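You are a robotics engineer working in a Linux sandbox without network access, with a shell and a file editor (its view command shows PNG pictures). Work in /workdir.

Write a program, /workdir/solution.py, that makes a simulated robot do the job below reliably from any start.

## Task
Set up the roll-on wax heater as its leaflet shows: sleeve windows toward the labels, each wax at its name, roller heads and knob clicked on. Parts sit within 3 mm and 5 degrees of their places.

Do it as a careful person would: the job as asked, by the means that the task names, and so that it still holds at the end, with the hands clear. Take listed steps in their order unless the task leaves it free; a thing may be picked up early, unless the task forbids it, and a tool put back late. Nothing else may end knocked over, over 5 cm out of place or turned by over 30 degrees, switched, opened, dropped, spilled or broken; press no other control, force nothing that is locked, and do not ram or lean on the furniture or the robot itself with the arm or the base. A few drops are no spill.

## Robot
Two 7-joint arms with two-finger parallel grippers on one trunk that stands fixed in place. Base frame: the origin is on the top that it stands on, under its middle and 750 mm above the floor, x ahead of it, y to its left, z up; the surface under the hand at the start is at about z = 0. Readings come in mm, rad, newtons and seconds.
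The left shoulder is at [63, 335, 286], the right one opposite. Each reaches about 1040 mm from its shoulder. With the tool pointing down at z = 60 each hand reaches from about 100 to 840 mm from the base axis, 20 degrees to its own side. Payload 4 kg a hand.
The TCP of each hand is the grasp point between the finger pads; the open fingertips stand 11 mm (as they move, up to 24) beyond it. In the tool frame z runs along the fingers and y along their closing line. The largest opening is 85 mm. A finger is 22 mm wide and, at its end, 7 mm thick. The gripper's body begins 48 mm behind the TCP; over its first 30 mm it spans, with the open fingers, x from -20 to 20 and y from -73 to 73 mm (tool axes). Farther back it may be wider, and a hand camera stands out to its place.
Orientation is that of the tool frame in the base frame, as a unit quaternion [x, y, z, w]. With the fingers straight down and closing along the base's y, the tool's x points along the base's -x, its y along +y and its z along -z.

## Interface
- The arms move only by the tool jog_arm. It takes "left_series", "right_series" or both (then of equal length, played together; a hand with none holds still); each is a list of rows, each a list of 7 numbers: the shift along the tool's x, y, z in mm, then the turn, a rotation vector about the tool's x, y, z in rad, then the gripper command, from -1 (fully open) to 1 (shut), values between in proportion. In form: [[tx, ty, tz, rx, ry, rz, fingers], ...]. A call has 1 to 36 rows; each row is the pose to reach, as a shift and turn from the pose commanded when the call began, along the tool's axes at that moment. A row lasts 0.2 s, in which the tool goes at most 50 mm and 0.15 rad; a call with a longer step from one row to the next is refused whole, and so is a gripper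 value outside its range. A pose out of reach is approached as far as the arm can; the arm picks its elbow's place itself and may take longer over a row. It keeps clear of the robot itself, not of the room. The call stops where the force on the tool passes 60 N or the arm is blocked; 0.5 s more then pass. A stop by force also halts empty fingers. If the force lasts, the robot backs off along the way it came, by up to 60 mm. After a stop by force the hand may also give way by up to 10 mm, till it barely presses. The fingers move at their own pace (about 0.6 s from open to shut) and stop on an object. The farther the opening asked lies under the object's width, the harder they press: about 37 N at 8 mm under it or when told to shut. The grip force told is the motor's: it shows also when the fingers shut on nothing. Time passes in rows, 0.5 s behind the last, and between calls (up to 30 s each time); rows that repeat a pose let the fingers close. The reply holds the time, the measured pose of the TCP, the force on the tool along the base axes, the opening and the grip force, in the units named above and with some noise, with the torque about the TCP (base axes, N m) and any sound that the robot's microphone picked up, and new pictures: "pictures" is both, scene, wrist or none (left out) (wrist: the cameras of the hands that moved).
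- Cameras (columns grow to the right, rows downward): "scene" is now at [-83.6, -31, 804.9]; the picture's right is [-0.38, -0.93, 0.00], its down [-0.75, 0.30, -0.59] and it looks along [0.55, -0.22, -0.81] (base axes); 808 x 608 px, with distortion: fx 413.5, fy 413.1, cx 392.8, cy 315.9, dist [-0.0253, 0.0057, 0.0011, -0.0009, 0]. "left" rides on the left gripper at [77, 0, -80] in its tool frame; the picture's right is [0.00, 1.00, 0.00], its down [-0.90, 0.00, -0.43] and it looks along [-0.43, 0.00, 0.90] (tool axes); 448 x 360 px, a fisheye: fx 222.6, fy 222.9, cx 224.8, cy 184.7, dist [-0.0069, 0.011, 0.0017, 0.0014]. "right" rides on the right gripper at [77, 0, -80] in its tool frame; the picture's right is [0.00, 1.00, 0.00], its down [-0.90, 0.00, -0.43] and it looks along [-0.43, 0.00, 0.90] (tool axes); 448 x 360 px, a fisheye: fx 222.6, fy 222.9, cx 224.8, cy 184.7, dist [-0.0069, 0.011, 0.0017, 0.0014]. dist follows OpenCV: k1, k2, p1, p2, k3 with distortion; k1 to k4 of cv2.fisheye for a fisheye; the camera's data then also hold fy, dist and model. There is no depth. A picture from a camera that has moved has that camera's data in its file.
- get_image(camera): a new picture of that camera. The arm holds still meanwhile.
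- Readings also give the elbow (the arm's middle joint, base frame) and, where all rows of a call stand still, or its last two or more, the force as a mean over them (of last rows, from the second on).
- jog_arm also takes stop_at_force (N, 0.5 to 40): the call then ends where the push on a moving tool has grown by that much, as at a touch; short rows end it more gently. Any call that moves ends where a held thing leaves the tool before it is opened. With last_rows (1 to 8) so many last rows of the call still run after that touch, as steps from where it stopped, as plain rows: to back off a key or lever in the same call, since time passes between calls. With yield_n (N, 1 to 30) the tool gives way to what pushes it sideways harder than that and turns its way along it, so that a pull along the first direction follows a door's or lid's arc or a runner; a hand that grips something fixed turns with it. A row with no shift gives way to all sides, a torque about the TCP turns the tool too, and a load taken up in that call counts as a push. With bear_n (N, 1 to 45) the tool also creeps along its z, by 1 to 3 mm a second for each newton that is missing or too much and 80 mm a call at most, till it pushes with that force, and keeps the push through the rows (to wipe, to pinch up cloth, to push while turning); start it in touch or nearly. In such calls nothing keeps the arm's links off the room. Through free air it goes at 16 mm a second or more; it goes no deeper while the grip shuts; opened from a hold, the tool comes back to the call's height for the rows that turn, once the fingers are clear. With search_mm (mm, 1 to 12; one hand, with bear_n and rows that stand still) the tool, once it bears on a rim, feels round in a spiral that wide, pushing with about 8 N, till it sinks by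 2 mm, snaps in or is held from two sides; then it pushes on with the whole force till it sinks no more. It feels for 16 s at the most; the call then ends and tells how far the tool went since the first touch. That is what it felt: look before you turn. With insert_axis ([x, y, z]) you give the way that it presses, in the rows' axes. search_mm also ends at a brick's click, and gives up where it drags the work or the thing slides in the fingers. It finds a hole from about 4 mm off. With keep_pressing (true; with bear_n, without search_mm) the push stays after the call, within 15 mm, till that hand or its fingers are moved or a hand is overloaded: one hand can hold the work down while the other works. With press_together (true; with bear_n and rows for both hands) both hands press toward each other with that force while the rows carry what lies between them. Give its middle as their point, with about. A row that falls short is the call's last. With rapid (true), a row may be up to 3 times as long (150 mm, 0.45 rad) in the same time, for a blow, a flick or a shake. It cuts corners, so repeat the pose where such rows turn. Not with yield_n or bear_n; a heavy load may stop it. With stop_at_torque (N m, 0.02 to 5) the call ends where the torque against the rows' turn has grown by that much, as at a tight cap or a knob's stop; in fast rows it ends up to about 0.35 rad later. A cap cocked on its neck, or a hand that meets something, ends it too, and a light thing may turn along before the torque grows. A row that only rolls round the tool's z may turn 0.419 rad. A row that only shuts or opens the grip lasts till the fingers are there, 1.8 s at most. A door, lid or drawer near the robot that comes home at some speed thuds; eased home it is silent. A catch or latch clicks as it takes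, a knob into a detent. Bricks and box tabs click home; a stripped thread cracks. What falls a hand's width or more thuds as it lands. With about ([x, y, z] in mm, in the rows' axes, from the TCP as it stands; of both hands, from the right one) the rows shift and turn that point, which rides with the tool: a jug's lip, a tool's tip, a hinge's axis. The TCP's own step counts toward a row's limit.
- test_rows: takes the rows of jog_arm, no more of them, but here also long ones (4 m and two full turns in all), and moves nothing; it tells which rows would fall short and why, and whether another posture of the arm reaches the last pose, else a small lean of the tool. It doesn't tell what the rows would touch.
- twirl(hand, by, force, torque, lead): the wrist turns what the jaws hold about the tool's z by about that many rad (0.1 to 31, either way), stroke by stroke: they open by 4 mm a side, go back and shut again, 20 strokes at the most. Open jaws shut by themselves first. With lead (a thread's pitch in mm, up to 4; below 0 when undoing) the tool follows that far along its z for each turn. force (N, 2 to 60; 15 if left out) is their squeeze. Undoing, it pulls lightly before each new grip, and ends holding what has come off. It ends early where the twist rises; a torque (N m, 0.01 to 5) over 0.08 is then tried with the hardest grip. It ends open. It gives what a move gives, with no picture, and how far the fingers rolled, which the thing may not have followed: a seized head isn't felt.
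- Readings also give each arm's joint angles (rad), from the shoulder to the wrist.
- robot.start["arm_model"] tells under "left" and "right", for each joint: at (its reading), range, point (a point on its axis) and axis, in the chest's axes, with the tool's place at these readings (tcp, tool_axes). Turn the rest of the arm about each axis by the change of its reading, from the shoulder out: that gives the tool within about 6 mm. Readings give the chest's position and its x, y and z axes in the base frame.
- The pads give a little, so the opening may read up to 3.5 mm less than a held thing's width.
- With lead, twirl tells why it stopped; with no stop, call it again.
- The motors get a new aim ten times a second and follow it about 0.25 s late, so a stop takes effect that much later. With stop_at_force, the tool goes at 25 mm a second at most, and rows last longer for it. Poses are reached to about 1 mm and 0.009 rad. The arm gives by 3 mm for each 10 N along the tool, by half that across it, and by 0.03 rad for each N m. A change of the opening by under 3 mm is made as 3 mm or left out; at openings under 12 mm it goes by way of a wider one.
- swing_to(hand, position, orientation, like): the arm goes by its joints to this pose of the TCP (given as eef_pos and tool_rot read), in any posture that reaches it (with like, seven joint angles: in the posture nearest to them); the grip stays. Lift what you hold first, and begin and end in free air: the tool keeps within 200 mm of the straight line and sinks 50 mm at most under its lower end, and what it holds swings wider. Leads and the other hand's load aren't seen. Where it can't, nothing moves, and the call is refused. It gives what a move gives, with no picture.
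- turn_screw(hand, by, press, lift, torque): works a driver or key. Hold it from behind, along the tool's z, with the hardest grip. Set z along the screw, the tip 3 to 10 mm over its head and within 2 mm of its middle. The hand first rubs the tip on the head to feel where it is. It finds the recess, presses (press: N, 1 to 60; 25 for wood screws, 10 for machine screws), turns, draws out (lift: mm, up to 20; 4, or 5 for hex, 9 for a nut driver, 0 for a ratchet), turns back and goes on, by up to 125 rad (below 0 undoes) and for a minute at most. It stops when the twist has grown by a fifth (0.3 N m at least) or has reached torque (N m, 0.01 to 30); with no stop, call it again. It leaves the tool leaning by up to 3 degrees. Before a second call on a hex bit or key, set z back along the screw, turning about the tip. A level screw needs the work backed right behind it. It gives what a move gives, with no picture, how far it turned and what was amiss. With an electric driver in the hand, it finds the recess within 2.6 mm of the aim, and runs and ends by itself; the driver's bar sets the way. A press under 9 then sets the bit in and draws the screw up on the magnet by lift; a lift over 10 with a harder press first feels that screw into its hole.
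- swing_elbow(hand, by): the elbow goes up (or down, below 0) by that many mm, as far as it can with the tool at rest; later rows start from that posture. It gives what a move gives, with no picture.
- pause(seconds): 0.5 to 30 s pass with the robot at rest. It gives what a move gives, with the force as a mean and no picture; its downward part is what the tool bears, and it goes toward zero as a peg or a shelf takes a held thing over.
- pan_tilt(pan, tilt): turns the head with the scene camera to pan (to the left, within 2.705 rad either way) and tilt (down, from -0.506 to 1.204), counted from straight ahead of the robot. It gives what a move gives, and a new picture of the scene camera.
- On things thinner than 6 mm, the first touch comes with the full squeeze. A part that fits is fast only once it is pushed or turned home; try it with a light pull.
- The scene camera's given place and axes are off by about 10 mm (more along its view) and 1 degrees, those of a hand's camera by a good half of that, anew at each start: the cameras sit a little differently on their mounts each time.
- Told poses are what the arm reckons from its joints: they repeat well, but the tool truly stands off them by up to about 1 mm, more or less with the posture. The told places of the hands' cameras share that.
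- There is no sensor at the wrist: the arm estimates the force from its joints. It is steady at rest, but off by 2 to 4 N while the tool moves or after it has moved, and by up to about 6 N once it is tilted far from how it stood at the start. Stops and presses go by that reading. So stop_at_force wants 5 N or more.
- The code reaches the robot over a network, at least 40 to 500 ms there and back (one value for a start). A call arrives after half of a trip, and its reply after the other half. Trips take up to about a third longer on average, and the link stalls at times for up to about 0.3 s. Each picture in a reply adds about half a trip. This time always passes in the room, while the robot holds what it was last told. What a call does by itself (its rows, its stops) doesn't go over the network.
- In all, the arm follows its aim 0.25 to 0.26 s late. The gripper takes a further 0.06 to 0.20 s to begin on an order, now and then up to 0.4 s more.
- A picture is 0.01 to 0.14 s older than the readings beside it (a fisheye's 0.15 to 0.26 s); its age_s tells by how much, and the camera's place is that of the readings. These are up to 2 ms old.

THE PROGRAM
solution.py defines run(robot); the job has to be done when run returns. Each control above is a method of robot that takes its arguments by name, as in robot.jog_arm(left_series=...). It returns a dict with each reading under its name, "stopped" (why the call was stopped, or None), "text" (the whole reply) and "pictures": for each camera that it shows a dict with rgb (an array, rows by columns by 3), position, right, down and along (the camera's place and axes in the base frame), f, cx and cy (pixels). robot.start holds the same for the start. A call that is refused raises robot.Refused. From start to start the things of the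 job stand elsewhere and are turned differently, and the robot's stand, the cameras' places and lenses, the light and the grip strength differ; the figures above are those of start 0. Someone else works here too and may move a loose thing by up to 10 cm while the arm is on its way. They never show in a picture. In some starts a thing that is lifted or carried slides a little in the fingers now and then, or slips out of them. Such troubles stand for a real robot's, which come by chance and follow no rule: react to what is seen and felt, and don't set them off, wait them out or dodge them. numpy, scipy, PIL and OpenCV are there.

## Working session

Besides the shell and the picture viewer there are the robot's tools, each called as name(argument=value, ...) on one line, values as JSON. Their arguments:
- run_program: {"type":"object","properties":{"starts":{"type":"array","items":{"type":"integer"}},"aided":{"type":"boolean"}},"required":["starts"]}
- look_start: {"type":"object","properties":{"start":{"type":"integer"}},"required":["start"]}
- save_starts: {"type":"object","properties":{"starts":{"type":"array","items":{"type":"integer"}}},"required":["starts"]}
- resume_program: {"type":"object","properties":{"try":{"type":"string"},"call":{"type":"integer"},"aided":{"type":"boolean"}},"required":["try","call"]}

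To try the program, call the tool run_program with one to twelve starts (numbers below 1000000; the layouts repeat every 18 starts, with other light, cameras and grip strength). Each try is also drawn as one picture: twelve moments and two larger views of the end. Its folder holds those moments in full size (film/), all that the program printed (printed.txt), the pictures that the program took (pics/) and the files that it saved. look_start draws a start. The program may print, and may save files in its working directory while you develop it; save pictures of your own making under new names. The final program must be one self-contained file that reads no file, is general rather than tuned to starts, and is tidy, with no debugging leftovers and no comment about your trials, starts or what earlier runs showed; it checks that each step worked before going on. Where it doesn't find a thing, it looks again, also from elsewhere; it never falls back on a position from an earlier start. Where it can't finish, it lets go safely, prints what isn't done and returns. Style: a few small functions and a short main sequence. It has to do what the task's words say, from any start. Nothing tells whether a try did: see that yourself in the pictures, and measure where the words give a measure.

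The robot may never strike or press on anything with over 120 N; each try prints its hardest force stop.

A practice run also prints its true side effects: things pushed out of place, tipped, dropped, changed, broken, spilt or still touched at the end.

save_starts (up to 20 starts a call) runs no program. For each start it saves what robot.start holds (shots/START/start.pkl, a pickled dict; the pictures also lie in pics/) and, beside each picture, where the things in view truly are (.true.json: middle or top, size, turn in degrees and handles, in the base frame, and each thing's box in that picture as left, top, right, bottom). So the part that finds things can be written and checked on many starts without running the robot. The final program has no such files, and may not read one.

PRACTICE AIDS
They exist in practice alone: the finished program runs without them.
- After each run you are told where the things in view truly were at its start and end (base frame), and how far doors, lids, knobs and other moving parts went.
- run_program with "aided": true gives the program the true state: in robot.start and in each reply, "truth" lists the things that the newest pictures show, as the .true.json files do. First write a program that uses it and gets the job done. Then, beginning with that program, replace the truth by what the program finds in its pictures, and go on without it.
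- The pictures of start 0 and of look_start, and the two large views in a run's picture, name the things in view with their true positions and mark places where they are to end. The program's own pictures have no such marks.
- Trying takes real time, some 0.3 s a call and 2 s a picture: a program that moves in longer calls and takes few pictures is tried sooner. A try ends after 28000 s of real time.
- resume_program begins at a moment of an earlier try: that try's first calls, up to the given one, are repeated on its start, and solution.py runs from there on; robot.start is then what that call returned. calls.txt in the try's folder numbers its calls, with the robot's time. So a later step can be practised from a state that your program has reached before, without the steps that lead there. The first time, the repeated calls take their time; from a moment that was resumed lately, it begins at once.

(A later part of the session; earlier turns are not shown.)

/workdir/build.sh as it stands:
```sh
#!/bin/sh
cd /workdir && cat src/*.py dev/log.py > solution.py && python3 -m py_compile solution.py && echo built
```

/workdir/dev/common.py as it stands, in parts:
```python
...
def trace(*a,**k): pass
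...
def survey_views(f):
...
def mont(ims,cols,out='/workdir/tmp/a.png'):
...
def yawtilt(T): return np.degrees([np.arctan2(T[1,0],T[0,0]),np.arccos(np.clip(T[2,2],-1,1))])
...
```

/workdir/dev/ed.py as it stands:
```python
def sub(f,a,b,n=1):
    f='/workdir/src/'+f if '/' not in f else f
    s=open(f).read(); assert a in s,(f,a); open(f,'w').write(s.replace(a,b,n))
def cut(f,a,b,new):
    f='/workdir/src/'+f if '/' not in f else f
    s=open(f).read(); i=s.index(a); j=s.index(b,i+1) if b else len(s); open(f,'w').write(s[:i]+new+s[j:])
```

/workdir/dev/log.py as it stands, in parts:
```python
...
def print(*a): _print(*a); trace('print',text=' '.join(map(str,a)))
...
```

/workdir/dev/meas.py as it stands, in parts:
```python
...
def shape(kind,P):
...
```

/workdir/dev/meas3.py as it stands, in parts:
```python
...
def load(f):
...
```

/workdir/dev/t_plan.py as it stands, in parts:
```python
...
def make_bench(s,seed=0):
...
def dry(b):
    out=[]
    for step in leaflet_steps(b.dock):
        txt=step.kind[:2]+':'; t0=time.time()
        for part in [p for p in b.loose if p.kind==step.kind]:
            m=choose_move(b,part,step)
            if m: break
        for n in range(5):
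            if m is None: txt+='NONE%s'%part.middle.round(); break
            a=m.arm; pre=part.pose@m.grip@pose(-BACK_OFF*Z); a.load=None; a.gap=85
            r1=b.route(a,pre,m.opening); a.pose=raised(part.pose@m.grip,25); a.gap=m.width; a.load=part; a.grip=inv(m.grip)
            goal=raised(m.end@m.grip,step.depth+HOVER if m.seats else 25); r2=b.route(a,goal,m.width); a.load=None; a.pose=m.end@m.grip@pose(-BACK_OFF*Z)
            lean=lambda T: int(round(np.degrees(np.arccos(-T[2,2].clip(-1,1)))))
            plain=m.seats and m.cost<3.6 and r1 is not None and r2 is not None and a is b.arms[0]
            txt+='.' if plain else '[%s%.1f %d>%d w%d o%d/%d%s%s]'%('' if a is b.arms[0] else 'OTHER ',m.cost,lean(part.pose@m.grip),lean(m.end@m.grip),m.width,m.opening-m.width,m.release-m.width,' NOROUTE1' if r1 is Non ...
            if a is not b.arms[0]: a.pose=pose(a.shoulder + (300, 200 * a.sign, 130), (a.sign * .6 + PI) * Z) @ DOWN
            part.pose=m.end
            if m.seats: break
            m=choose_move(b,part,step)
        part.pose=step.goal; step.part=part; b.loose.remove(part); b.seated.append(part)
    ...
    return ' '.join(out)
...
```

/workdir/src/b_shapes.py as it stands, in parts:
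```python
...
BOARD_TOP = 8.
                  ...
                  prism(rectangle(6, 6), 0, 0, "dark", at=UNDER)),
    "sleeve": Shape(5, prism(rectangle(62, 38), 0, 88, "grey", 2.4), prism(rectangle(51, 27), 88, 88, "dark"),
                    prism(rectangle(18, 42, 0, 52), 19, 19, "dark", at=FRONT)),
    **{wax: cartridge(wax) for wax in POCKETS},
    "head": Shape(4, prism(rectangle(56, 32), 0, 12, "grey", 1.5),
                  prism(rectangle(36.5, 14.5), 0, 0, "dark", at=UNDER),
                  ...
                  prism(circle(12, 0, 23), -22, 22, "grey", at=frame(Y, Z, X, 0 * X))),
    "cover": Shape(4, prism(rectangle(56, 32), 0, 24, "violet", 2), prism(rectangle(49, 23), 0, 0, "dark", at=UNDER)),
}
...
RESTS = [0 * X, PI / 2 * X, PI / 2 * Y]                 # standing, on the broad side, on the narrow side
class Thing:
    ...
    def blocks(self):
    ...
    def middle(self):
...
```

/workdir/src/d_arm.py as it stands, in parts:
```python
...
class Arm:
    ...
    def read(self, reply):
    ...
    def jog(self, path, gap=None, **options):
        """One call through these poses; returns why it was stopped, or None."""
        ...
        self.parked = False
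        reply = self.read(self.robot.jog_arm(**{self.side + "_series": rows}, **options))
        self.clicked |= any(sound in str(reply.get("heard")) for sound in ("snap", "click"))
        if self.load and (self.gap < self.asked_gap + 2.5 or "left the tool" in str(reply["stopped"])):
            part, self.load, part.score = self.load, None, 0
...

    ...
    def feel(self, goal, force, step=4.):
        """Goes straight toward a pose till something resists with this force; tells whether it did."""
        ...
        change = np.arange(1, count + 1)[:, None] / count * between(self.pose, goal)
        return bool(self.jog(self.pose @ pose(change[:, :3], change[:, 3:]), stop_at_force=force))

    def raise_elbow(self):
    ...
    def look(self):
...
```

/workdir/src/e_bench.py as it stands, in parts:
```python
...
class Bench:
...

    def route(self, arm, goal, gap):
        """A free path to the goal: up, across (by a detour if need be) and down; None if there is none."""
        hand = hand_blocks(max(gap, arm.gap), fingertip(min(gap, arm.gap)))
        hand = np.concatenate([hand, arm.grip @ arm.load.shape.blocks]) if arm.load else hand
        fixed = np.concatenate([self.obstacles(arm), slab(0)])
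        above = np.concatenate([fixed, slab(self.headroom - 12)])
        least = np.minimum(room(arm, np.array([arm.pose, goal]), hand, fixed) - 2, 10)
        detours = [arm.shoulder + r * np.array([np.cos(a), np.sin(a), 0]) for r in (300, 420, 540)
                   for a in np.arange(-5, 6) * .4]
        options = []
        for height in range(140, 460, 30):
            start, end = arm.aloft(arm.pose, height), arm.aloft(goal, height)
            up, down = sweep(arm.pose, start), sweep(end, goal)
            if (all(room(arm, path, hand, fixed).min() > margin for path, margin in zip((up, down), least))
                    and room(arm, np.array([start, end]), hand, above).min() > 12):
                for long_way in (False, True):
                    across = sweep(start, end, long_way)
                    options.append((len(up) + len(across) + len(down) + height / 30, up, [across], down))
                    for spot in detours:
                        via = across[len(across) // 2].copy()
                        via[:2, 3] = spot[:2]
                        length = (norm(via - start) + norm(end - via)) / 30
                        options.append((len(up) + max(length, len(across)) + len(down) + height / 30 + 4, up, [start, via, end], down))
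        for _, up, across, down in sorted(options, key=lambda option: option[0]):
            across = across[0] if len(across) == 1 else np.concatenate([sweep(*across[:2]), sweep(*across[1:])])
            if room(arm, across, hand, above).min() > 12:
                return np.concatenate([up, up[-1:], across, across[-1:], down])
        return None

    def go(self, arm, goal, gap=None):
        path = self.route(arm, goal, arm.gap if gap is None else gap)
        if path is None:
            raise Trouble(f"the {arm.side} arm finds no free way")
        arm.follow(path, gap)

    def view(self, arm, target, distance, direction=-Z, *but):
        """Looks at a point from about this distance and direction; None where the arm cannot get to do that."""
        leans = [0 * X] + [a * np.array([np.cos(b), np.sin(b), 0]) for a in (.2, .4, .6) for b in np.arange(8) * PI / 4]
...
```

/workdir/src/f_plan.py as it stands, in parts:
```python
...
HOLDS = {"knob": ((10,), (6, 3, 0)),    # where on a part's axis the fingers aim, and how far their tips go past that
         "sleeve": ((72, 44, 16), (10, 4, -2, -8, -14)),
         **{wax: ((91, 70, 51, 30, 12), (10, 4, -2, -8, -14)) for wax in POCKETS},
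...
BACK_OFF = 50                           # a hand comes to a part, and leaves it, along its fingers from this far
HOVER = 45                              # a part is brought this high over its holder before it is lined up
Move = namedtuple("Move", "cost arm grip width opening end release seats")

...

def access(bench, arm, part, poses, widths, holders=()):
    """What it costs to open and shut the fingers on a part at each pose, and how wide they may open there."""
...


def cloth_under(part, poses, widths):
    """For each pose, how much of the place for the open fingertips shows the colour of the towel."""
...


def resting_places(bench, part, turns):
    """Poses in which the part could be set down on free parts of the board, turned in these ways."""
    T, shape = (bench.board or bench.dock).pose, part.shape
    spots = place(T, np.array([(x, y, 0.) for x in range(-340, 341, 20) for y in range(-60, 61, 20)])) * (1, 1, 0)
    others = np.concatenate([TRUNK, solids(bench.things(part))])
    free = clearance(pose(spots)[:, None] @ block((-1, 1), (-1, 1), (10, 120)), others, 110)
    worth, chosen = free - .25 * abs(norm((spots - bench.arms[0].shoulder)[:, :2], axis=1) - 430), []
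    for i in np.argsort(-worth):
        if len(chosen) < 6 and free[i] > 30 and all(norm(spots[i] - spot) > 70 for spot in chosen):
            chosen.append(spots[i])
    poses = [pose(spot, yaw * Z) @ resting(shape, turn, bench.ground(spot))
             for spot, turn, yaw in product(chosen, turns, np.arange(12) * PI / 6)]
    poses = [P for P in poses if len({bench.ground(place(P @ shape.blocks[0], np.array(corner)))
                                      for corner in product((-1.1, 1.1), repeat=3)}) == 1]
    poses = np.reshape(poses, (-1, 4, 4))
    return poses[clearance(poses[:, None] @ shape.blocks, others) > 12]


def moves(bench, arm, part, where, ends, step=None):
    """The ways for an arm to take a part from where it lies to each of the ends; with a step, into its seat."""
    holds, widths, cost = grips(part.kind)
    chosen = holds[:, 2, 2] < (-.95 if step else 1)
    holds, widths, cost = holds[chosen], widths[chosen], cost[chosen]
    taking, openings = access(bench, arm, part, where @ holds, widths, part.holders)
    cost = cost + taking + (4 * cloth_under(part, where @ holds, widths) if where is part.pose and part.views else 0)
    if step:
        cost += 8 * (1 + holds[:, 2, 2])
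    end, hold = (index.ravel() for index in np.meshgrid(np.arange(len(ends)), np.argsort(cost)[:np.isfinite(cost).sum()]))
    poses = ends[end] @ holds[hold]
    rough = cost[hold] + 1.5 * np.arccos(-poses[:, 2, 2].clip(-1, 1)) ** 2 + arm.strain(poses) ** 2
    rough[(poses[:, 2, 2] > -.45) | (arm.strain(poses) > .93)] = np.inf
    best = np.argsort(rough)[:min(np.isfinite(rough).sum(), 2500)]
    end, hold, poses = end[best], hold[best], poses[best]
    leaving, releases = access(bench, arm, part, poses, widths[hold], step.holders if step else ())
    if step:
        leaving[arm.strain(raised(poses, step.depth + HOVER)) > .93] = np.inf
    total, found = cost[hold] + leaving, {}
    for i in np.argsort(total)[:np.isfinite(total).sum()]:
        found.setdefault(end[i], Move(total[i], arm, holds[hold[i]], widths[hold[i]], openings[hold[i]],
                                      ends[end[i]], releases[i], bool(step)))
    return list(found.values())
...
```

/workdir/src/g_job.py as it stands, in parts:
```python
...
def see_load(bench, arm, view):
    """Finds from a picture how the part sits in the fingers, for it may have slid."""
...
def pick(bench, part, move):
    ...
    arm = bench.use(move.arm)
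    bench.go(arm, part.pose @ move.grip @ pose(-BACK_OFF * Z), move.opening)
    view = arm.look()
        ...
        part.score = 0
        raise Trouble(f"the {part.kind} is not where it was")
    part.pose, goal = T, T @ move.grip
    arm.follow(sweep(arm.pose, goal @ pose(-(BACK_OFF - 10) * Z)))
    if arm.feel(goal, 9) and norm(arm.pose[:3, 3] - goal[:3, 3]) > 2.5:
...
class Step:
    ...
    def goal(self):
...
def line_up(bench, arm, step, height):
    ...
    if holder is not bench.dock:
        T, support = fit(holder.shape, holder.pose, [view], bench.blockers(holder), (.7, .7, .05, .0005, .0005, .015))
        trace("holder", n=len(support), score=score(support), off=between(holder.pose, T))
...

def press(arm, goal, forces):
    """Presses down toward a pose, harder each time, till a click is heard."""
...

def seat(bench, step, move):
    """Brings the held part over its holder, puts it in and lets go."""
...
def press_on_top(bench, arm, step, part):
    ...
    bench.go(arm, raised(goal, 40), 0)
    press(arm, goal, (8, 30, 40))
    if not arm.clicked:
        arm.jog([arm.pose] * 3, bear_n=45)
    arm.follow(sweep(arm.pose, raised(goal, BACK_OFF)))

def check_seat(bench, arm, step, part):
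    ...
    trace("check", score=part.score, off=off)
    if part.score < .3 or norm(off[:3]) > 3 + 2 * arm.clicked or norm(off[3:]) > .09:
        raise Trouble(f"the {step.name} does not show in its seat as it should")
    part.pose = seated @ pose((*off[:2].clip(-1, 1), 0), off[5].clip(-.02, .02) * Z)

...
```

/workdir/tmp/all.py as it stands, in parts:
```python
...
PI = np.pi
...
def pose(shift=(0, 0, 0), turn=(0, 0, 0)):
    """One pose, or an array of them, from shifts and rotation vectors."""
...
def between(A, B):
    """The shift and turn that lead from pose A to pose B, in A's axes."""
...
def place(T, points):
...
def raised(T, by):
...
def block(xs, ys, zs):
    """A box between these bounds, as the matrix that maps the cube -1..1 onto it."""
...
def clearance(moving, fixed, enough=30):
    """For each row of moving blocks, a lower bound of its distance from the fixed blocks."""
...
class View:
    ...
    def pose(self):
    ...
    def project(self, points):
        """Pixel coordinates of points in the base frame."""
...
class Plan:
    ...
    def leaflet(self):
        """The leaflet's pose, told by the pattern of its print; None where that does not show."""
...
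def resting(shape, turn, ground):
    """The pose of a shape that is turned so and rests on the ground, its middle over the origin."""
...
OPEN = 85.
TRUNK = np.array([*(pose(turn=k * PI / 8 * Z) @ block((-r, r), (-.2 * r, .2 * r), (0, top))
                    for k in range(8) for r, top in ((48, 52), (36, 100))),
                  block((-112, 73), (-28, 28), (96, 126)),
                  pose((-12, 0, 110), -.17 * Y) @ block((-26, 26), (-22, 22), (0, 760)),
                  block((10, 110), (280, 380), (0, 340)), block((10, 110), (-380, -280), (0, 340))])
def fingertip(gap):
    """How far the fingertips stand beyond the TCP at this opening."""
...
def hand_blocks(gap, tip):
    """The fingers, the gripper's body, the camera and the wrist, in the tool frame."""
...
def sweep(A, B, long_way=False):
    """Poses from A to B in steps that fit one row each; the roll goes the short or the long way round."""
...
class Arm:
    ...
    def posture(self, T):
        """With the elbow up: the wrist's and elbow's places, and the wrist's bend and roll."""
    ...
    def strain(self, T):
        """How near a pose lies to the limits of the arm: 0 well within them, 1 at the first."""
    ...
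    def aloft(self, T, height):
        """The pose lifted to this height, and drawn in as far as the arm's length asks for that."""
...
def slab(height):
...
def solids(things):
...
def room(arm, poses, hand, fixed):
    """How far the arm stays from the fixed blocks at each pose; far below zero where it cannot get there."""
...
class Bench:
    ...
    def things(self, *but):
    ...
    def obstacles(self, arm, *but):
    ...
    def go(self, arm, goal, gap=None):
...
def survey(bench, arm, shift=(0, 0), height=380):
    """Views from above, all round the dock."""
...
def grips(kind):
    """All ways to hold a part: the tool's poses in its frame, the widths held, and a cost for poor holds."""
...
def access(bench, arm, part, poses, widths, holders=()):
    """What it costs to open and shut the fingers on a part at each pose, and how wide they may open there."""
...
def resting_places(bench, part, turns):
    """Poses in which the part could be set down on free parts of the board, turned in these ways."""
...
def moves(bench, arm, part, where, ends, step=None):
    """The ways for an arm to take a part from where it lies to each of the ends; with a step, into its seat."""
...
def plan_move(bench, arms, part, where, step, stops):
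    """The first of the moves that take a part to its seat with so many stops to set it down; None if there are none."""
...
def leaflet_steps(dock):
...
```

```bash
cd /workdir && python3 - <<'E'
exec(open('/workdir/dev/ed.py').read())
sub('b_shapes.py','0, 88, "grey", 2.4)','0, 88, "grey", 3)')
sub('b_shapes.py','0, 24, "violet", 2)','0, 24, "violet", 2.2)')
sub('b_shapes.py','0, 12, "grey", 1.5)','0, 12, "grey", 1.8)')
sub('d_arm.py','''        return bool(self.jog(self.pose @ pose(change[:, :3], change[:, 3:]), stop_at_force=force))
''','''        if self.jog(self.pose @ pose(change[:, :3], change[:, 3:]), stop_at_force=force):
            return True
        if norm(goal[:3, 3] - self.pose[:3, 3]) > 2.5:
            self.jog([self.pose @ inv(goal) @ self.pose])               # takes back the push that is left
        return False
''')
sub('d_arm.py','''        self.clicked |= any(sound in str(reply.get("heard")) for sound in ("snap", "click"))
''','''        heard = str(reply.get("heard"))
        self.clicked = (self.clicked or "snap" in heard or "click" in heard) and "pop" not in heard
''')
cut('g_job.py','def press(','def seat(','''def press(arm, stages):
    """Presses straight down, stage by stage (force, step) till a click is heard, and then once more."""
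    for force, step in stages:
        arm.feel(raised(arm.pose, -12 - force / 1.5), force, step)
        trace("press", force=force, z=arm.pose[2, 3], clicked=arm.clicked)
        if arm.clicked:
            arm.feel(raised(arm.pose, -25), 22, 1.5)
            trace("press", force=0, z=arm.pose[2, 3], clicked=arm.clicked)
            return


def insert(bench, arm, step, goal, attempt):
    """Lowers the held part into its holder, feeling for the opening if it meets the rim; tells whether it went in."""
    def over():
        return arm.pose[2, 3] - goal[2, 3]

    arm.clicked = False
    arm.feel(raised(goal, -8), 8, 2 if step.depth < 30 else 3)
    trace("touch", over=over(), off=between(goal, arm.pose))
    if over() > step.tight + (2 if attempt % 2 else 3.5):
        stopped = arm.jog([arm.pose], bear_n=15, search_mm=3 + attempt, insert_axis=(-arm.pose[2, :3]).tolist())
        trace("search", over=over(), off=between(goal, arm.pose), why=str(stopped)[29:80])
        if step.tight + 2 < over() < step.depth - 8:
            arm.feel(raised(arm.pose, -over() - 12), 15, 3)
    if step.tight and over() < step.tight + 3.5:
        press(arm, ((26, 1.3), (40, 1.3)))
    see_load(bench, arm, arm.look())
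    height = arm.load.pose[2, 3] - step.goal[2, 3]
    trace("in", over=height, clicked=arm.clicked)
    return arm.clicked or height < (step.tight + .8 if step.tight else 3.5)


''')
sub('g_job.py','''    press(arm, goal, (8, 30, 40))
    if not arm.clicked:
        arm.jog([arm.pose] * 3, bear_n=45)
''','''    arm.feel(raised(goal, -5), 8, 3)
    press(arm, ((30, 1.3), (40, 1.3), (40, 4)))
''')
sub('g_job.py','(.7, .7, .05, .0005, .0005, .015)','(1.2, 1.2, .05, .0005, .0005, .015)')
sub('g_job.py','''    if part.score < .3 or norm(off[:3]) > 3 + 2 * arm.clicked or norm(off[3:]) > .09:
''','''    if part.score < .3 or norm(off[:2]) > 4.5 or abs(off[2]) > 3 or norm(off[3:]) > .09:
''')
sub('g_job.py','off[:2].clip(-1, 1)','off[:2].clip(-1.5, 1.5)')
E
./build.sh; (OMP_NUM_THREADS=1 python3 dev/t_plan.py 0 1 5 6 7 8 > tmp/p1 2>&1 & OMP_NUM_THREADS=1 python3 dev/t_plan.py 10 11 13 14 15 16 > tmp/p2 2>&1; wait); cat tmp/p1 tmp/p2 | sed -E 's/ [a-z]+:\.( |$)/ /g; s/ [a-z]+:\.( |$)/ /g'
```

```text
built
0 sl:. ro:[4.9 45>45 w50 o20/20]. al:NONE[ 372. -451.   13.] co:. 
1 sl:. al:[5.3 35>60 w50 o20/20]. co:. co:[7.5 0>0 w56 o9/9] 
5 sl:[3.8 30>30 w38 o20/20]. sl:NONE[57. 70. 19.] al:[4.7 45>45 w50 o20/20]. co:. 
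6 kn:[6.4 14>45 w30 o20/20]. ho:. he:. co:.
7 kn:[6.0 45>45 w30 o20/20]. ho:. al:[9.6 15>15 w50 o20/20][5.7 45>45 w50 o20/20]. co:[4.3 30>30 w56 o20/20]. co:[4.1 15>15 w56 o20/9] 
8 kn:[4.9 30>30 w30 o20/20]. sl:[5.2 45>45 w38 o20/20]. ho:[5.9 0>0 w26 o20/20][4.7 30>60 w26 o20/20].(5s) ro:[4.4 45>45 w26 o20/20]. al:[5.5 30>60 w50 o20/20]. co:[4.3 30>30 w56 o20/20]. co:[7.4 0>0 w56 o9/9]
10 sl:NONE[838. 370.  44.] ro:[7.4 30>30 w26 o20/20][5.4 30>60 w26 o20/20]. al:[6.0 30>60 w50 o20/20]. co:. 
11 kn:[OTHER 4.7 15>15 w30 o20/20] ho:. he:. co:[5.9 45>45 w56 o20/20]. co:[5.9 45>45 w56 o9/20]. co:[OTHER 4.9 2>15 w56 o20/20].
13 sl:. ho:NONE[ 827. -453.   13.] he:. co:.
14 sl:NONE[880. 376.  44.] al:[6.0 35>60 w50 o20/20]. co:. 
15 kn:[4.8 15>30 w30 o20/20]. sl:[3.2 21>30 w38 o20/20]. ro:. he:. 
16 sl:. ho:[5.9 29>60 w50 o20/20 NOROUTE2]. he:. co:.
```

```bash
cd /workdir && cat > dev/t_p2.py <<'E'
exec(open('/workdir/dev/t_plan.py').read().split("if __name__")[0])
def upto(s,kind,near=None):
    b=make_bench(s)
    for step in leaflet_steps(b.dock):
        ps=[p for p in b.loose if p.kind==step.kind]
        if step.kind==kind:
            ps.sort(key=lambda p:norm(p.middle[:2]-near) if near is not None else 0); return b,step,ps[0]
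        p=ps[0]; p.pose=step.goal; step.part=p; b.loose.remove(p); b.seated.append(p)
lean=lambda T: np.degrees(np.arccos(-T[...,2,2].clip(-1,1)))
E
python3 - <<'E'
exec(open('/workdir/dev/t_p2.py').read())
for s,k in ((0,'aloe'),(13,'honey')):
    b,step,p=upto(s,k); a=b.arms[0]
    ends=resting_places(b,p,RESTS); print(len(ends),np.unique(place(inv(b.dock.pose),(ends@np.r_[p.shape.middle,1])[:,:3])[:,:2].round(-1),axis=0).tolist())
    t=time.time(); o=sorted(moves(b,a,p,p.pose,ends),key=lambda m:m.cost); print(len(o),time.time()-t)
    for m in o[:40:3]:
        t=time.time(); on=plan_move(b,[a],p,m.end,step,1); print('%.1f'%m.cost,m.end[:3,3].round(),m.end[2,:3].round(1),m.end[:2,2].round(1),on and round(on.cost,1),'%.1fs'%(time.time()-t))
for s,near in ((10,(838,370)),(14,(880,376)),(5,(57,70))):
    b,step,p=upto(s,'sleeve',np.array(near)); a=b.arms[0]; print(s,a.side,p.pose[:3].round(2).tolist(),place(inv(b.dock.pose),p.middle),place(inv(b.leaflet.pose),p.middle))
    H,W,Cc=grips('sleeve'); P=p.pose@H
    for a in b.arms:
        ways=[P@pose(-k*Z) for k in (0,25,50)]; st=np.max([a.strain(w) for w in (*ways,raised(P,25))],0)
        ok=(P[:,2,2]<-.45)&(abs(P[:,2,1])<.65); print(a.side,'ok',ok.sum(),'reach',(ok&(st<.93)).sum(),'min strain',st[ok].min())
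        for i in np.flatnonzero(ok&(st<.93))[::max(1,(ok&(st<.93)).sum()//6)]:
            hand=hand_blocks(W[i]+9,fingertip(W[i])); print('  lean %.0f w%d'%(lean(P[i]),W[i]),P[i,:3,2].round(1),'floor %.1f'%room(a,P[i:i+1],hand,slab(0))[0],[(n,round(min(room(a,w[i:i+1],hand,bl)[0] for w in ways),1)) for n,bl in (('trunk',TRUNK),('leaf',b.leaflet.blocks),('parts',solids([t for t in b.loose if t is not p])))])
E
```

```text
86 [[-340.0, -100.0], [-340.0, -20.0], [-280.0, 20.0], [0.0, -100.0], [80.0, -100.0], [160.0, -100.0]]
0 0.07096672058105469
80 [[-340.0, -60.0], [-340.0, 20.0], [-100.0, -100.0], [-20.0, -100.0], [140.0, -100.0], [340.0, -100.0]]
0 0.08109021186828613
10 left [[0.09, 1.0, 0.0, 838.0], [-1.0, 0.09, 0.0, 370.0], [0.0, 0.0, 1.0, 0.0]] [-304.76  178.9    36.  ] [-289.97   62.89   44.  ]
left ok 316 reach 30 min strain -0.0
  lean 60 w62 [ 0.9  0.1 -0.5] floor 29.3 [('trunk', np.float64(30.0)), ('leaf', np.float64(-42.3)), ('parts', np.float64(28.2))]
  lean 60 w62 [ 0.9  0.1 -0.5] floor 1.3 [('trunk', np.float64(30.0)), ('leaf', np.float64(-51.6)), ('parts', np.float64(1.7))]
  lean 60 w62 [ 0.9  0.1 -0.5] floor -26.7 [('trunk', np.float64(30.0)), ('leaf', np.float64(-53.4)), ('parts', np.float64(-12.6))]
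  lean 15 w62 [ 0.3  0.  -1. ] floor 30.0 [('trunk', np.float64(30.0)), ('leaf', np.float64(-9.9)), ('parts', np.float64(30.0))]
  lean 15 w62 [ 0.3  0.  -1. ] floor 30.0 [('trunk', np.float64(30.0)), ('leaf', np.float64(-14.3)), ('parts', np.float64(30.0))]
  lean 30 w62 [ 0.5  0.  -0.9] floor 30.0 [('trunk', np.float64(30.0)), ('leaf', np.float64(-24.3)), ('parts', np.float64(30.0))]
right ok 316 reach 0 min strain 2.315478788696659
14 left [[0.36, 0.93, 0.0, 880.0], [-0.93, 0.36, 0.0, 376.0], [0.0, 0.0, 1.0, 0.0]] [-338.    205.06   36.  ] [-292.31   63.46   44.  ]
left ok 316 reach 55 min strain 0.05647368365415878
  lean 60 w62 [ 0.8  0.3 -0.5] floor 29.3 [('trunk', np.float64(30.0)), ('leaf', np.float64(-57.4)), ('parts', np.float64(30.0))]
  lean 60 w62 [ 0.8  0.3 -0.5] floor 13.3 [('trunk', np.float64(30.0)), ('leaf', np.float64(-65.7)), ('parts', np.float64(30.0))]
  lean 45 w62 [ 0.7  0.3 -0.7] floor 30.0 [('trunk', np.float64(30.0)), ('leaf', np.float64(-45.4)), ('parts', np.float64(30.0))]
  lean 30 w62 [ 0.5  0.2 -0.9] floor 30.0 [('trunk', np.float64(30.0)), ('leaf', np.float64(-29.6)), ('parts', np.float64(30.0))]
  lean 30 w62 [ 0.5  0.2 -0.9] floor 30.0 [('trunk', np.float64(30.0)), ('leaf', np.float64(-31.8)), ('parts', np.float64(30.0))]
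  lean 45 w62 [ 0.7  0.3 -0.7] floor 30.0 [('trunk', np.float64(30.0)), ('leaf', np.float64(-45.4)), ('parts', np.float64(30.0))]
  lean 60 w62 [ 0.8  0.3 -0.5] floor 30.0 [('trunk', np.float64(30.0)), ('leaf', np.float64(-54.6)), ('parts', np.float64(30.0))]
right ok 316 reach 0 min strain 2.0666802045002655
5 right [[-0.63, 0.0, -0.78, 91.19], [-0.78, -0.0, 0.63, 42.31], [0.0, 1.0, 0.0, 19.0]] [-459.62  -62.23   11.  ] [-426.63 -176.86   19.  ]
right ok 226 reach 152 min strain 0.0
  lean 60 w62 [ 0.7 -0.5 -0.5] floor -17.7 [('trunk', np.float64(-80.0)), ('leaf', np.float64(30.0)), ('parts', np.float64(30.0))]
  lean 30 w62 [ 0.4 -0.3 -0.9] floor 15.2 [('trunk', np.float64(-35.6)), ('leaf', np.float64(30.0)), ('parts', np.float64(30.0))]
  lean 0 w62 [ 0.  0. -1.] floor 21.0 [('trunk', np.float64(-25.0)), ('leaf', np.float64(30.0)), ('parts', np.float64(30.0))]
  lean 60 w62 [-0.7  0.5 -0.5] floor -11.7 [('trunk', np.float64(-3.1)), ('leaf', np.float64(30.0)), ('parts', np.float64(-7.5))]
  lean 30 w62 [-0.4  0.3 -0.9] floor 20.4 [('trunk', np.float64(-39.6)), ('leaf', np.float64(30.0)), ('parts', np.float64(15.6))]
  lean 0 w62 [-0.  0. -1.] floor 27.0 [('trunk', np.float64(-8.7)), ('leaf', np.float64(30.0)), ('parts', np.float64(30.0))]
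  lean 15 w62 [ 0.2 -0.2 -1. ] floor 23.9 [('trunk', np.float64(-29.6)), ('leaf', np.float64(30.0)), ('parts', np.float64(30.0))]
left ok 226 reach 60 min strain 0.0
  lean 60 w62 [ 0.7 -0.5 -0.5] floor -17.7 [('trunk', np.float64(3.4)), ('leaf', np.float64(30.0)), ('parts', np.float64(30.0))]
  lean 60 w62 [-0.7  0.5 -0.5] floor -23.7 [('trunk', np.float64(-0.0)), ('leaf', np.float64(30.0)), ('parts', np.float64(-20.4))]
  lean 45 w62 [-0.5  0.4 -0.7] floor 21.1 [('trunk', np.float64(-17.5)), ('leaf', np.float64(30.0)), ('parts', np.float64(-6.9))]
  lean 30 w62 [-0.4  0.3 -0.9] floor 25.6 [('trunk', np.float64(-45.3)), ('leaf', np.float64(30.0)), ('parts', np.float64(30.0))]
  lean 30 w62 [-0.4  0.3 -0.9] floor 25.6 [('trunk', np.float64(-19.8)), ('leaf', np.float64(30.0)), ('parts', np.float64(-4.7))]
  lean 15 w62 [-0.2  0.2 -1. ] floor 29.7 [('trunk', np.float64(-34.1)), ('leaf', np.float64(30.0)), ('parts', np.float64(30.0))]
```

```bash
cd /workdir && python3 - <<'E'
exec(open('/workdir/dev/t_p2.py').read())
st,a,V,tr=survey_views('runs/005_start14/survey.pkl')
b,step,p=upto(14,'sleeve',np.array((880,376)))
vs=sorted(V,key=lambda v:norm(v.project(p.middle)-(224,180)))[:4]
def wire(v,B,im,sc):
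    for M in B:
        c=np.array(list(product((-1,1),repeat=3)),float)
        for i,j in product(range(8),repeat=2):
            if i<j and abs(c[i]-c[j]).sum()==2:
                q=v.project(place(M,np.linspace(c[i],c[j],12))); cv2.polylines(im,[(q*sc).astype(np.int32)],False,(0,0,255),1)
ims=[]
for v in vs:
    im=cv2.resize(v.picture['rgb'][...,::-1],None,fx=1.5,fy=1.5); wire(v,b.leaflet.blocks,im,1.5); ims.append(im[::-1,::-1])
mont(ims,2)
b,step,p=upto(0,'aloe'); a=b.arms[0]; H,W,Cc=grips('aloe'); c,o=access(b,a,p,p.pose@H,W); print(np.isfinite(c).sum(),p.pose[:3].round(2).tolist(),[(int(lean(p.pose@h)),w) for h,w in zip(H[np.isfinite(c)],W[np.isfinite(c)])][:30])
E
```

```text
67 [[0.1, 0.0, -0.99, 422.7], [-0.99, 0.0, -0.1, -445.25], [0.0, 1.0, 0.0, 13.0]] [(0, np.float64(50.0)), (0, np.float64(50.0)), (0, np.float64(50.0)), (0, np.float64(50.0)), (0, np.float64(50.0)), (0, np.float64(50.0)), (0, np.float64(50.0)), (0, np.float64(50.0)), (45, np.float64(50.0)), (45, np.float64(50.0)), (45, np.float64(50.0)), (45, np.float64(50.0)), (45, np.float64(50.0)), (45, np.float64(50.0)), (45, np.float64(50.0)), (45, np.float64(50.0)), (45, np.float64(50.0)), (30, np.float64(50.0)), (30, np.float64(50.0)), (30, np.float64(50.0)), (30, np.float64(50.0)), (30, np.float64(50.0)), (30, np.float64(50.0)), (30, np.float64(50.0)), (30, np.float64(50.0)), (30, np.float64(50.0)), (30, np.float64(50.0)), (30, np.float64(50.0)), (30, np.float64(50.0)), (30, np.float64(50.0))]
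```

View /workdir/tmp/a.png

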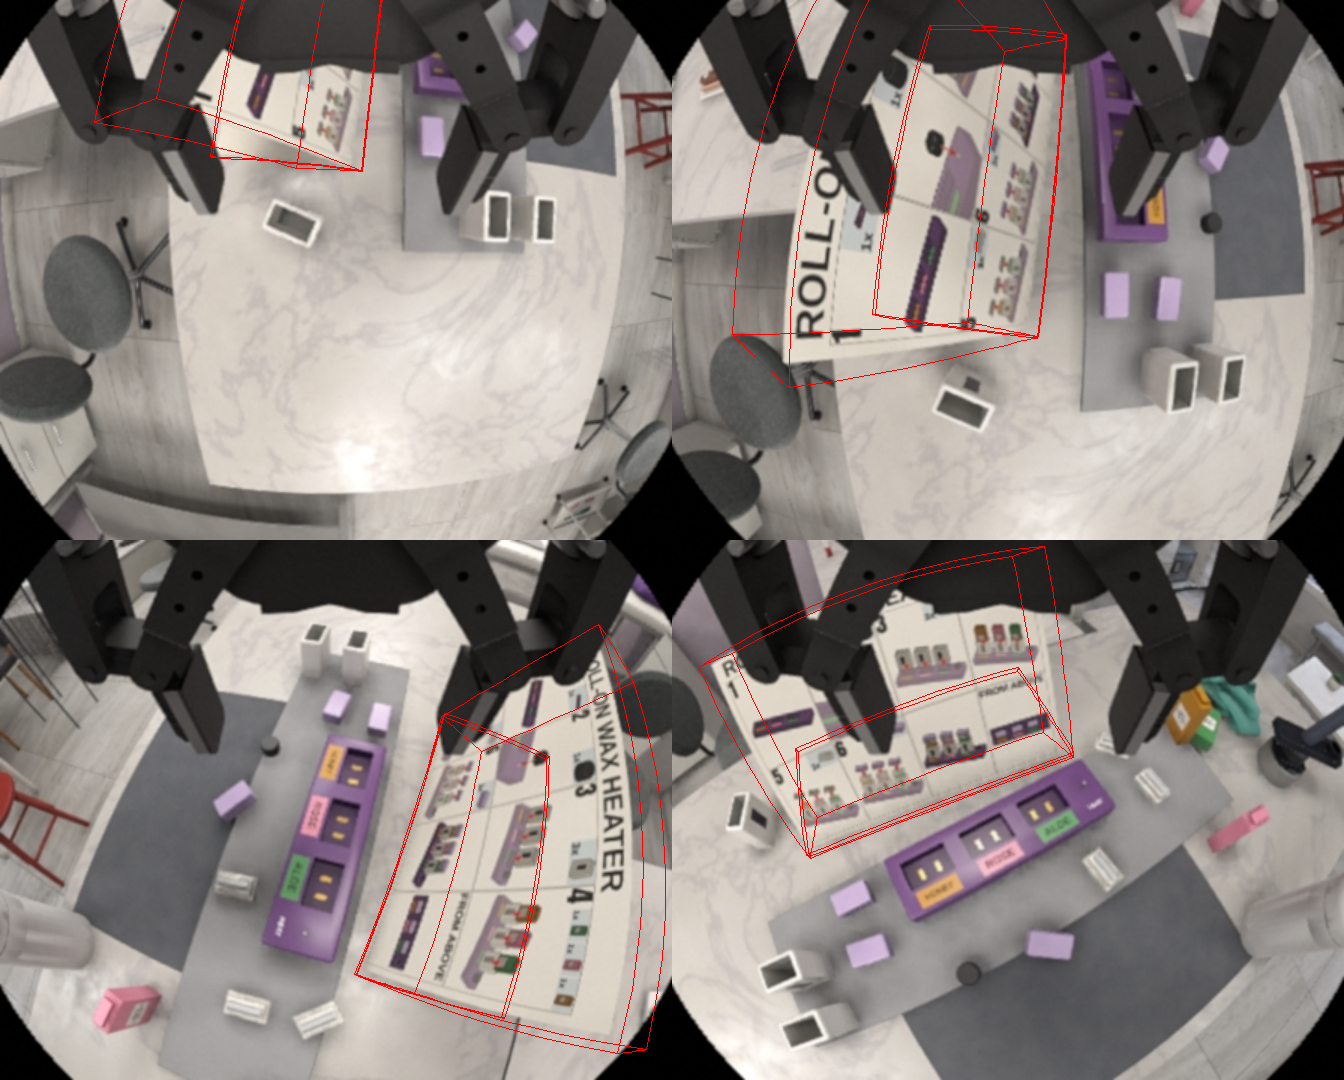

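```bash
cd /workdir && python3 - <<'E'
exec(open('/workdir/dev/t_p2.py').read())
b,step,p=upto(0,'aloe'); a=b.arms[0]
ends=resting_places(b,p,RESTS); print(np.unique(ends[:,2,:].round(1),axis=0,return_counts=True))
H,W,Cc=grips('aloe'); c,o=access(b,a,p,p.pose@H,W); i=c.argmin(); print((p.pose@H[i])[:3].round(2))
c2,_=access(b,a,p,ends@H[i],W[i]+np.zeros(len(ends))); print(np.isfinite(c2).sum())
print(resting(p.shape,RESTS[1],8).round(2))
E
```

```text
(array([[-1.,  0.,  0., 33.],
       [ 0.,  0.,  1.,  8.]]), array([14, 72]))
[[   0.96    0.1    -0.26  336.7 ]
 [   0.1    -0.99   -0.03 -454.29]
 [  -0.26   -0.     -0.97   29.88]]
0
[[ 1.  0.  0.  0.]
 [ 0.  0. -1. 51.]
 [ 0.  1.  0. 21.]
 [ 0.  0.  0.  1.]]
```

```bash
cd /workdir && python3 - <<'E'
exec(open('/workdir/dev/ed.py').read())
sub('f_plan.py','((72, 44, 16), (10','((72, 82, 44, 16, 6), (10')
sub('f_plan.py','"cost arm grip width opening end release seats"','"cost arm skew grip width opening end release seats"')
cut('f_plan.py','def access','def cloth_under','''def skewed(part, skew):
    """The pose of a part after the closing fingers have turned it on the spot by this angle."""
    return pose(part.middle, skew * Z) @ pose(-part.middle) @ part.pose


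def access(bench, arm, part, poses, widths, holders=(), skew=0.):
    """What it costs to open and shut the fingers on a part at each pose, and how wide they may open there."""
    spans = widths * np.cos(skew) + (part.shape.size[:2].sum() - widths) * abs(np.sin(skew))
    cost, opening = np.full(len(poses), np.inf), spans + 8
    fixed = bench.obstacles(arm, part, *holders)
    floor = np.concatenate([slab(0), solids([*holders, bench.board] if bench.board else holders)])
    ways = [poses @ pose(-back * Z) for back in (0, BACK_OFF / 2, BACK_OFF)]
    strain = np.max([arm.strain(way) for way in (*ways, raised(poses, 25))], 0)
    possible = (poses[:, 2, 2] < -.45) & (abs(poses[:, 2, 1]) < .65) & (strain < .93) & (opening < OPEN)
    for (width, span), spare in product(set(zip(widths, spans)), (9, 20)):
        which, gap = np.flatnonzero(possible & (widths == width)), min(span + spare, OPEN)
        hand = hand_blocks(gap, fingertip(width))
        which = which[room(arm, poses[which], hand, floor) > 1.4]
        gaps = np.min([room(arm, way[which], hand, fixed) for way in ways], 0)
        new = np.where(gaps > 2, .5 * (spare < 20) + 12 / gaps.clip(1) ** 1.5, np.inf)
        opening[which] = np.where(new < cost[which], gap, opening[which])
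        cost[which] = np.minimum(new, cost[which])
    return cost + 1.5 * np.arccos(-poses[:, 2, 2].clip(-1, 1)) ** 2 + strain ** 2 + 6 * abs(skew), opening


''')
cut('f_plan.py','def resting_places',None,'''def resting_places(bench, part, turns):
    """Poses in which the part could be set down on free parts of the board, turned in these ways."""
    board, shape = bench.board.pose, part.shape
    spots = np.array([(x, y, BOARD_TOP) for x in range(-340, 341, 20) for y in range(-60, 61, 15)])
    level = raised(board, -board[2, 3])
    others = np.concatenate([TRUNK, solids(bench.things(part))])
    free = clearance((level @ pose(spots))[:, None] @ block((-1, 1), (-1, 1), (2, 110)), others, 110)
    worth = free - .25 * abs(norm((place(level, spots) - bench.arms[0].shoulder)[:, :2], axis=1) - 450)
    poses = []
    for turn, yaw in product(turns, np.arange(12) * PI / 6):
        rest = pose(turn=yaw * Z) @ resting(shape, turn, 0)
        spread = abs((rest @ shape.blocks[0])[:2, :3]).sum(1)
        left = np.where((free > 30) & (abs(spots[:, :2]) + spread < bench.board.shape.size[:2] / 2 - 10).all(1), worth, -np.inf)
        for _ in range(6):
            if np.isfinite(left).any():
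                spot = spots[left.argmax()]
                poses.append(level @ pose(spot) @ rest)
                left[norm(spots - spot, axis=1) < 70] = -np.inf
    poses = np.reshape(poses, (-1, 4, 4))
    return poses[clearance(poses[:, None] @ shape.blocks, others) > 12]


def moves(bench, arm, part, where, skew, ends, step):
    """The ways for an arm to take a part from where it lies to each of the ends; with a step, into its seat."""
    holds, widths, cost = grips(part.kind)
    chosen = holds[:, 2, 2] < (-.95 if step else 1)
    holds, widths, cost = holds[chosen], widths[chosen], cost[chosen]
    taking, openings = access(bench, arm, part, where @ holds, widths, part.holders, skew)
    cost = cost + taking + (4 * cloth_under(part, where @ holds, widths) if where is part.pose and part.views else 0)
    if step:
        cost += 8 * (1 + holds[:, 2, 2])
    end, hold = (index.ravel() for index in np.meshgrid(np.arange(len(ends)), np.argsort(cost)[:np.isfinite(cost).sum()]))
    poses = ends[end] @ holds[hold]
    rough = cost[hold] + 1.5 * np.arccos(-poses[:, 2, 2].clip(-1, 1)) ** 2 + arm.strain(poses) ** 2
    rough[(poses[:, 2, 2] > -.45) | (arm.strain(poses) > .93)] = np.inf
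    best = np.argsort(rough)[:min(np.isfinite(rough).sum(), 4000)]
    end, hold, poses = end[best], hold[best], poses[best]
    leaving, releases = access(bench, arm, part, poses, widths[hold], step.holders if step else ())
    if step:
        leaving[arm.strain(raised(poses, step.depth + HOVER)) > .93] = np.inf
    total, found = cost[hold] + leaving, {}
    for i in np.argsort(total)[:np.isfinite(total).sum()]:
        found.setdefault(end[i], Move(total[i], arm, skew, holds[hold[i]], widths[hold[i]], openings[hold[i]],
                                      ends[end[i]], releases[i], bool(step)))
    return list(found.values())


def plan_move(bench, arms, part, where, step, stops, skew=0.):
    """The first of the moves that take a part to its seat with so many stops to set it down; None if there are none."""
    if stops:
        turns = RESTS[:1] if stops == 1 else [*RESTS, -PI / 2 * X, -PI / 2 * Y]
        ends = resting_places(bench, part, turns)
    else:
        ends = step.goal @ pose(turn=step.turns[:, None] * Z)
    options = [move for arm in arms for move in moves(bench, arm, part, where, skew, ends, None if stops else step)]
    options.sort(key=lambda move: move.cost)
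    if not stops:
        return next(iter(options), None)
    scored = []
    for move in options[::len(options) // 40 + 1][:40 // stops]:
        onward = plan_move(bench, arms, part, move.end, step, stops - 1)
        if onward:
            scored.append(move._replace(cost=move.cost + onward.cost))
        if len(scored) > 3:
            break
    return min(scored, key=lambda move: move.cost, default=None)


def choose_move(bench, part, step):
    """A move that brings a part on its way: with few stops, with ease, and with the nearer arm if it can."""
    skews = (.2, -.2, .35, -.35, .5, -.5) if abs(part.pose[2, 2]) > .9 and not part.holders else ()
    ways = [(1, 0, 0), (1, 1, 0), (1, 2, 0), *((1, 1, skew) for skew in skews), (2, 0, 0), (2, 1, 0), (2, 2, 0), (2, 3, 0)]
    best = None
    for count, stops, skew in ways:
        if best and best.cost < 4 + 3 * stops + 8 * (count - 1) + 6 * abs(skew):
            continue
        move = plan_move(bench, bench.arms[:count], part, skewed(part, skew) if skew else part.pose, step, stops, skew)
        if move:
            move = move._replace(cost=move.cost + stops + 3 * (count - 1))
            best = min(best or move, move, key=lambda option: option.cost)
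    return best
''')
sub('g_job.py','bench.go(arm, part.pose @ move.grip @ pose','bench.go(arm, skewed(part, move.skew) @ move.grip @ pose')
sub('g_job.py','''    part.pose, goal = T, T @ move.grip
''','''    part.pose = T
    goal = skewed(part, move.skew) @ move.grip
''')
sub('/workdir/dev/t_plan.py','a=m.arm; pre','a=m.arm; part.pose=skewed(part,m.skew); txt+=("S%.2f"%m.skew if m.skew else ""); pre')
E
cat > dev/plan_all.sh <<'E'
cd /workdir; (OMP_NUM_THREADS=1 python3 dev/t_plan.py 0 1 5 6 7 8 12 17 3 > tmp/p1 2>&1 & OMP_NUM_THREADS=1 python3 dev/t_plan.py 10 11 13 14 15 16 2 4 9 > tmp/p2 2>&1; wait); cat tmp/p1 tmp/p2 | sed -E 's/ [a-z]+:\.( |$)/ /g; s/ [a-z]+:\.( |$)/ /g;s/ [a-z]+:\.( |$)/ /g;s/ [a-z]+:\.( |$)/ /g; s/ o20.20//g'
E
time sh dev/plan_all.sh
```

```text
0 ro:[3.9 45>45 w50]. al:[6.2 0>0 w50][3.8 45>45 w50].(6s) 
1 al:[4.2 35>60 w50]. co:[6.5 0>0 w56 o9/9] 
5 sl:[2.8 30>30 w38]. sl:[12.2 45>45 w62 o9/9 NOROUTE1 NOROUTE2][4.4 45>45 w62 NOROUTE1]. al:[3.7 45>45 w50]. 
6 kn:[5.5 14>45 w30 o20/9]. 
7 kn:[4.9 45>45 w30]. al:[5.5 0>0 w50][3.9 45>45 w50].(9s) co:[3.3 30>30 w56]. 
8 kn:[3.9 30>30 w30].(5s) sl:[4.2 45>45 w38]. ho:[4.9 0>0 w26][3.7 30>60 w26].(9s) ro:[3.4 45>45 w26]. al:[4.4 30>60 w50]. co:[3.3 30>30 w56]. co:[6.4 0>0 w56 o9/9]
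12 
17 
3 
10 sl:S0.50[6.7 30>30 w38 o45/20]. ro:[6.2 30>30 w26][3.9 30>60 w26].(5s) al:[4.7 30>60 w50]. 
11 kn:[OTHER 5.7 15>15 w30] co:[4.9 45>45 w56]. co:[4.9 45>45 w56 o9/20]. co:[OTHER 5.5 2>15 w56].
13 ho:[8.0 15>15 w50][4.8 30>60 w50]. 
14 sl:S0.35[6.7 45>45 w38 o27/20]. al:[4.8 35>60 w50]. 
15 kn:[3.7 15>30 w30].(4s) sl:[2.0 21>30 w38]. 
16 ho:[4.9 29>60 w50 NOROUTE2]. 
2 sl:[2.8 30>30 w62]. 
4 sl:[2.9 15>15 w62]. 
9 
real	1m14.414s
user	1m55.821s
sys	0m3.267s
```

```bash
cd /workdir && python3 - <<'E'
exec(open('/workdir/dev/ed.py').read())
cut('e_bench.py','    def route(','    def go(','''    def route(self, arm, goal, gap):
        """A free path to the goal: up, across (by a detour if need be) and down; None if there is none."""
        hand = hand_blocks(max(gap, arm.gap), fingertip(min(gap, arm.gap)))
        hand = np.concatenate([hand, arm.grip @ arm.load.shape.blocks]) if arm.load else hand
        fixed = np.concatenate([self.obstacles(arm), slab(0)])
        above = np.concatenate([fixed, slab(self.headroom - 12)])

        def way_out(T, height):
            margin = min(room(arm, T[None], hand, fixed)[0] - 2, 10)
            for step in (0 * X, -70 * T[:3, 2], *(60 * np.array([np.cos(a), np.sin(a), .3]) for a in np.arange(8) * PI / 4)):
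                aside = pose(step) @ T
                path = np.concatenate([[T], sweep(T, aside)[:99 * step.any()], sweep(aside, arm.aloft(aside, height))])
                if room(arm, path[-1:], hand, above)[0] > 12 and room(arm, path, hand, fixed).min() > margin:
                    return path
            return None

        detours = [arm.shoulder + r * np.array([np.cos(a), np.sin(a), 0]) for r in (300, 420, 540)
                   for a in np.arange(-5, 6) * .4]
        options = []
        for height in range(140, 460, 30):
            up, down = way_out(arm.pose, height), way_out(goal, height)
            for long_way in (False, True) if up is not None and down is not None else ():
                across, rows = sweep(up[-1], down[-1], long_way), len(up) + len(down) + height / 30
                options.append((rows + len(across), up, across, None, down))
                for spot in detours:
                    via = across[len(across) // 2].copy()
                    via[:2, 3] = spot[:2]
                    length = (norm(via - up[-1]) + norm(down[-1] - via)) / 30
                    options.append((rows + max(length, len(across)) + 4, up, across, via, down))
        for _, up, across, via, down in sorted(options, key=lambda option: option[0]):
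            if via is not None:
                across = np.concatenate([sweep(up[-1], via), sweep(via, down[-1])])
            if room(arm, across, hand, above).min() > 12:
                return np.concatenate([up[1:], up[-1:], across, down[::-1]])
        return None

''')
E
python3 dev/t_plan.py 5 16 | sed -E 's/ [a-z]+:\.( |$)/ /g; s/ [a-z]+:\.( |$)/ /g;s/ [a-z]+:\.( |$)/ /g'
python3 - <<'E'
exec(open('/workdir/dev/t_p2.py').read())
b,step,p=upto(16,'honey'); m=choose_move(b,p,step); a=m.arm
print(a.side,'dock',b.dock.pose[:3,3],yawtilt(b.dock.pose),'leaf',b.leaflet.pose[:3,3],yawtilt(b.leaflet.pose),'part',p.middle,'end',m.end[:3,3])
S,G=raised(p.pose@m.grip,25),raised(m.end@m.grip,25); print(S[:3].round(2),G[:3].round(2),a.posture(S)[2:],a.posture(G)[2:],a.strain(S),a.strain(G))
for h in (140,200,260): print(h,[a.strain(x).max().round(2) for x in (sweep(S,a.aloft(S,h)),sweep(G,a.aloft(G,h)),sweep(a.aloft(S,h),a.aloft(G,h)),sweep(a.aloft(S,h),a.aloft(G,h),True))])
b,step,p=upto(11,'knob'); print(b.arms[0].side,b.dock.pose[:3,3],yawtilt(b.dock.pose),p.middle,[(t.kind,t.middle.round().tolist()) for t in b.loose if norm(t.middle-p.middle)<170])
E
```

```text
5 sl:[2.8 30>30 w38 o20/20]. sl:[12.2 45>45 w62 o9/9][4.4 45>45 w62 o20/20].(4s) al:[3.7 45>45 w50 o20/20]. 
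16 ho:[4.9 29>60 w50 o20/20]. co:.
right dock [ 508. -289.    8.] [140.   0.] leaf [ 571.76 -206.24    0.  ] [-45.   0.] part [ 755.76 -369.07   14.93] end [ 495.28 -424.14    8.  ]
[[   0.17    0.98    0.09  750.52]
 [   0.86   -0.19    0.48 -396.04]
 [   0.48   -0.     -0.87   55.55]] [[  -0.35   -0.71    0.61  484.58]
 [  -0.35    0.71    0.61 -434.84]
 [  -0.87    0.     -0.5   111.74]] (np.float64(1.3469587846888174), np.float64(1.832916082309695)) (np.float64(1.0852763934122502), np.float64(-0.24905985954422957)) 0.6447990584262115 -0.0
140 [np.float64(0.77), np.float64(-0.0), np.float64(1.5), np.float64(0.64)]
200 [np.float64(0.84), np.float64(-0.0), np.float64(1.53), np.float64(0.71)]
260 [np.float64(0.84), np.float64(-0.0), np.float64(1.46), np.float64(0.72)]
right [ 390. -246.    8.] [-45.   0.] [ 139.   -182.     16.25] [('sleeve', [79.0, -98.0, 52.0]), ('cover', [175.0, -216.0, 20.0]), ('sleeve', [131.0, -46.0, 52.0]), ('cover', [199.0, -262.0, 19.0]), ('knob', [139.0, -182.0, 16.0])]
```

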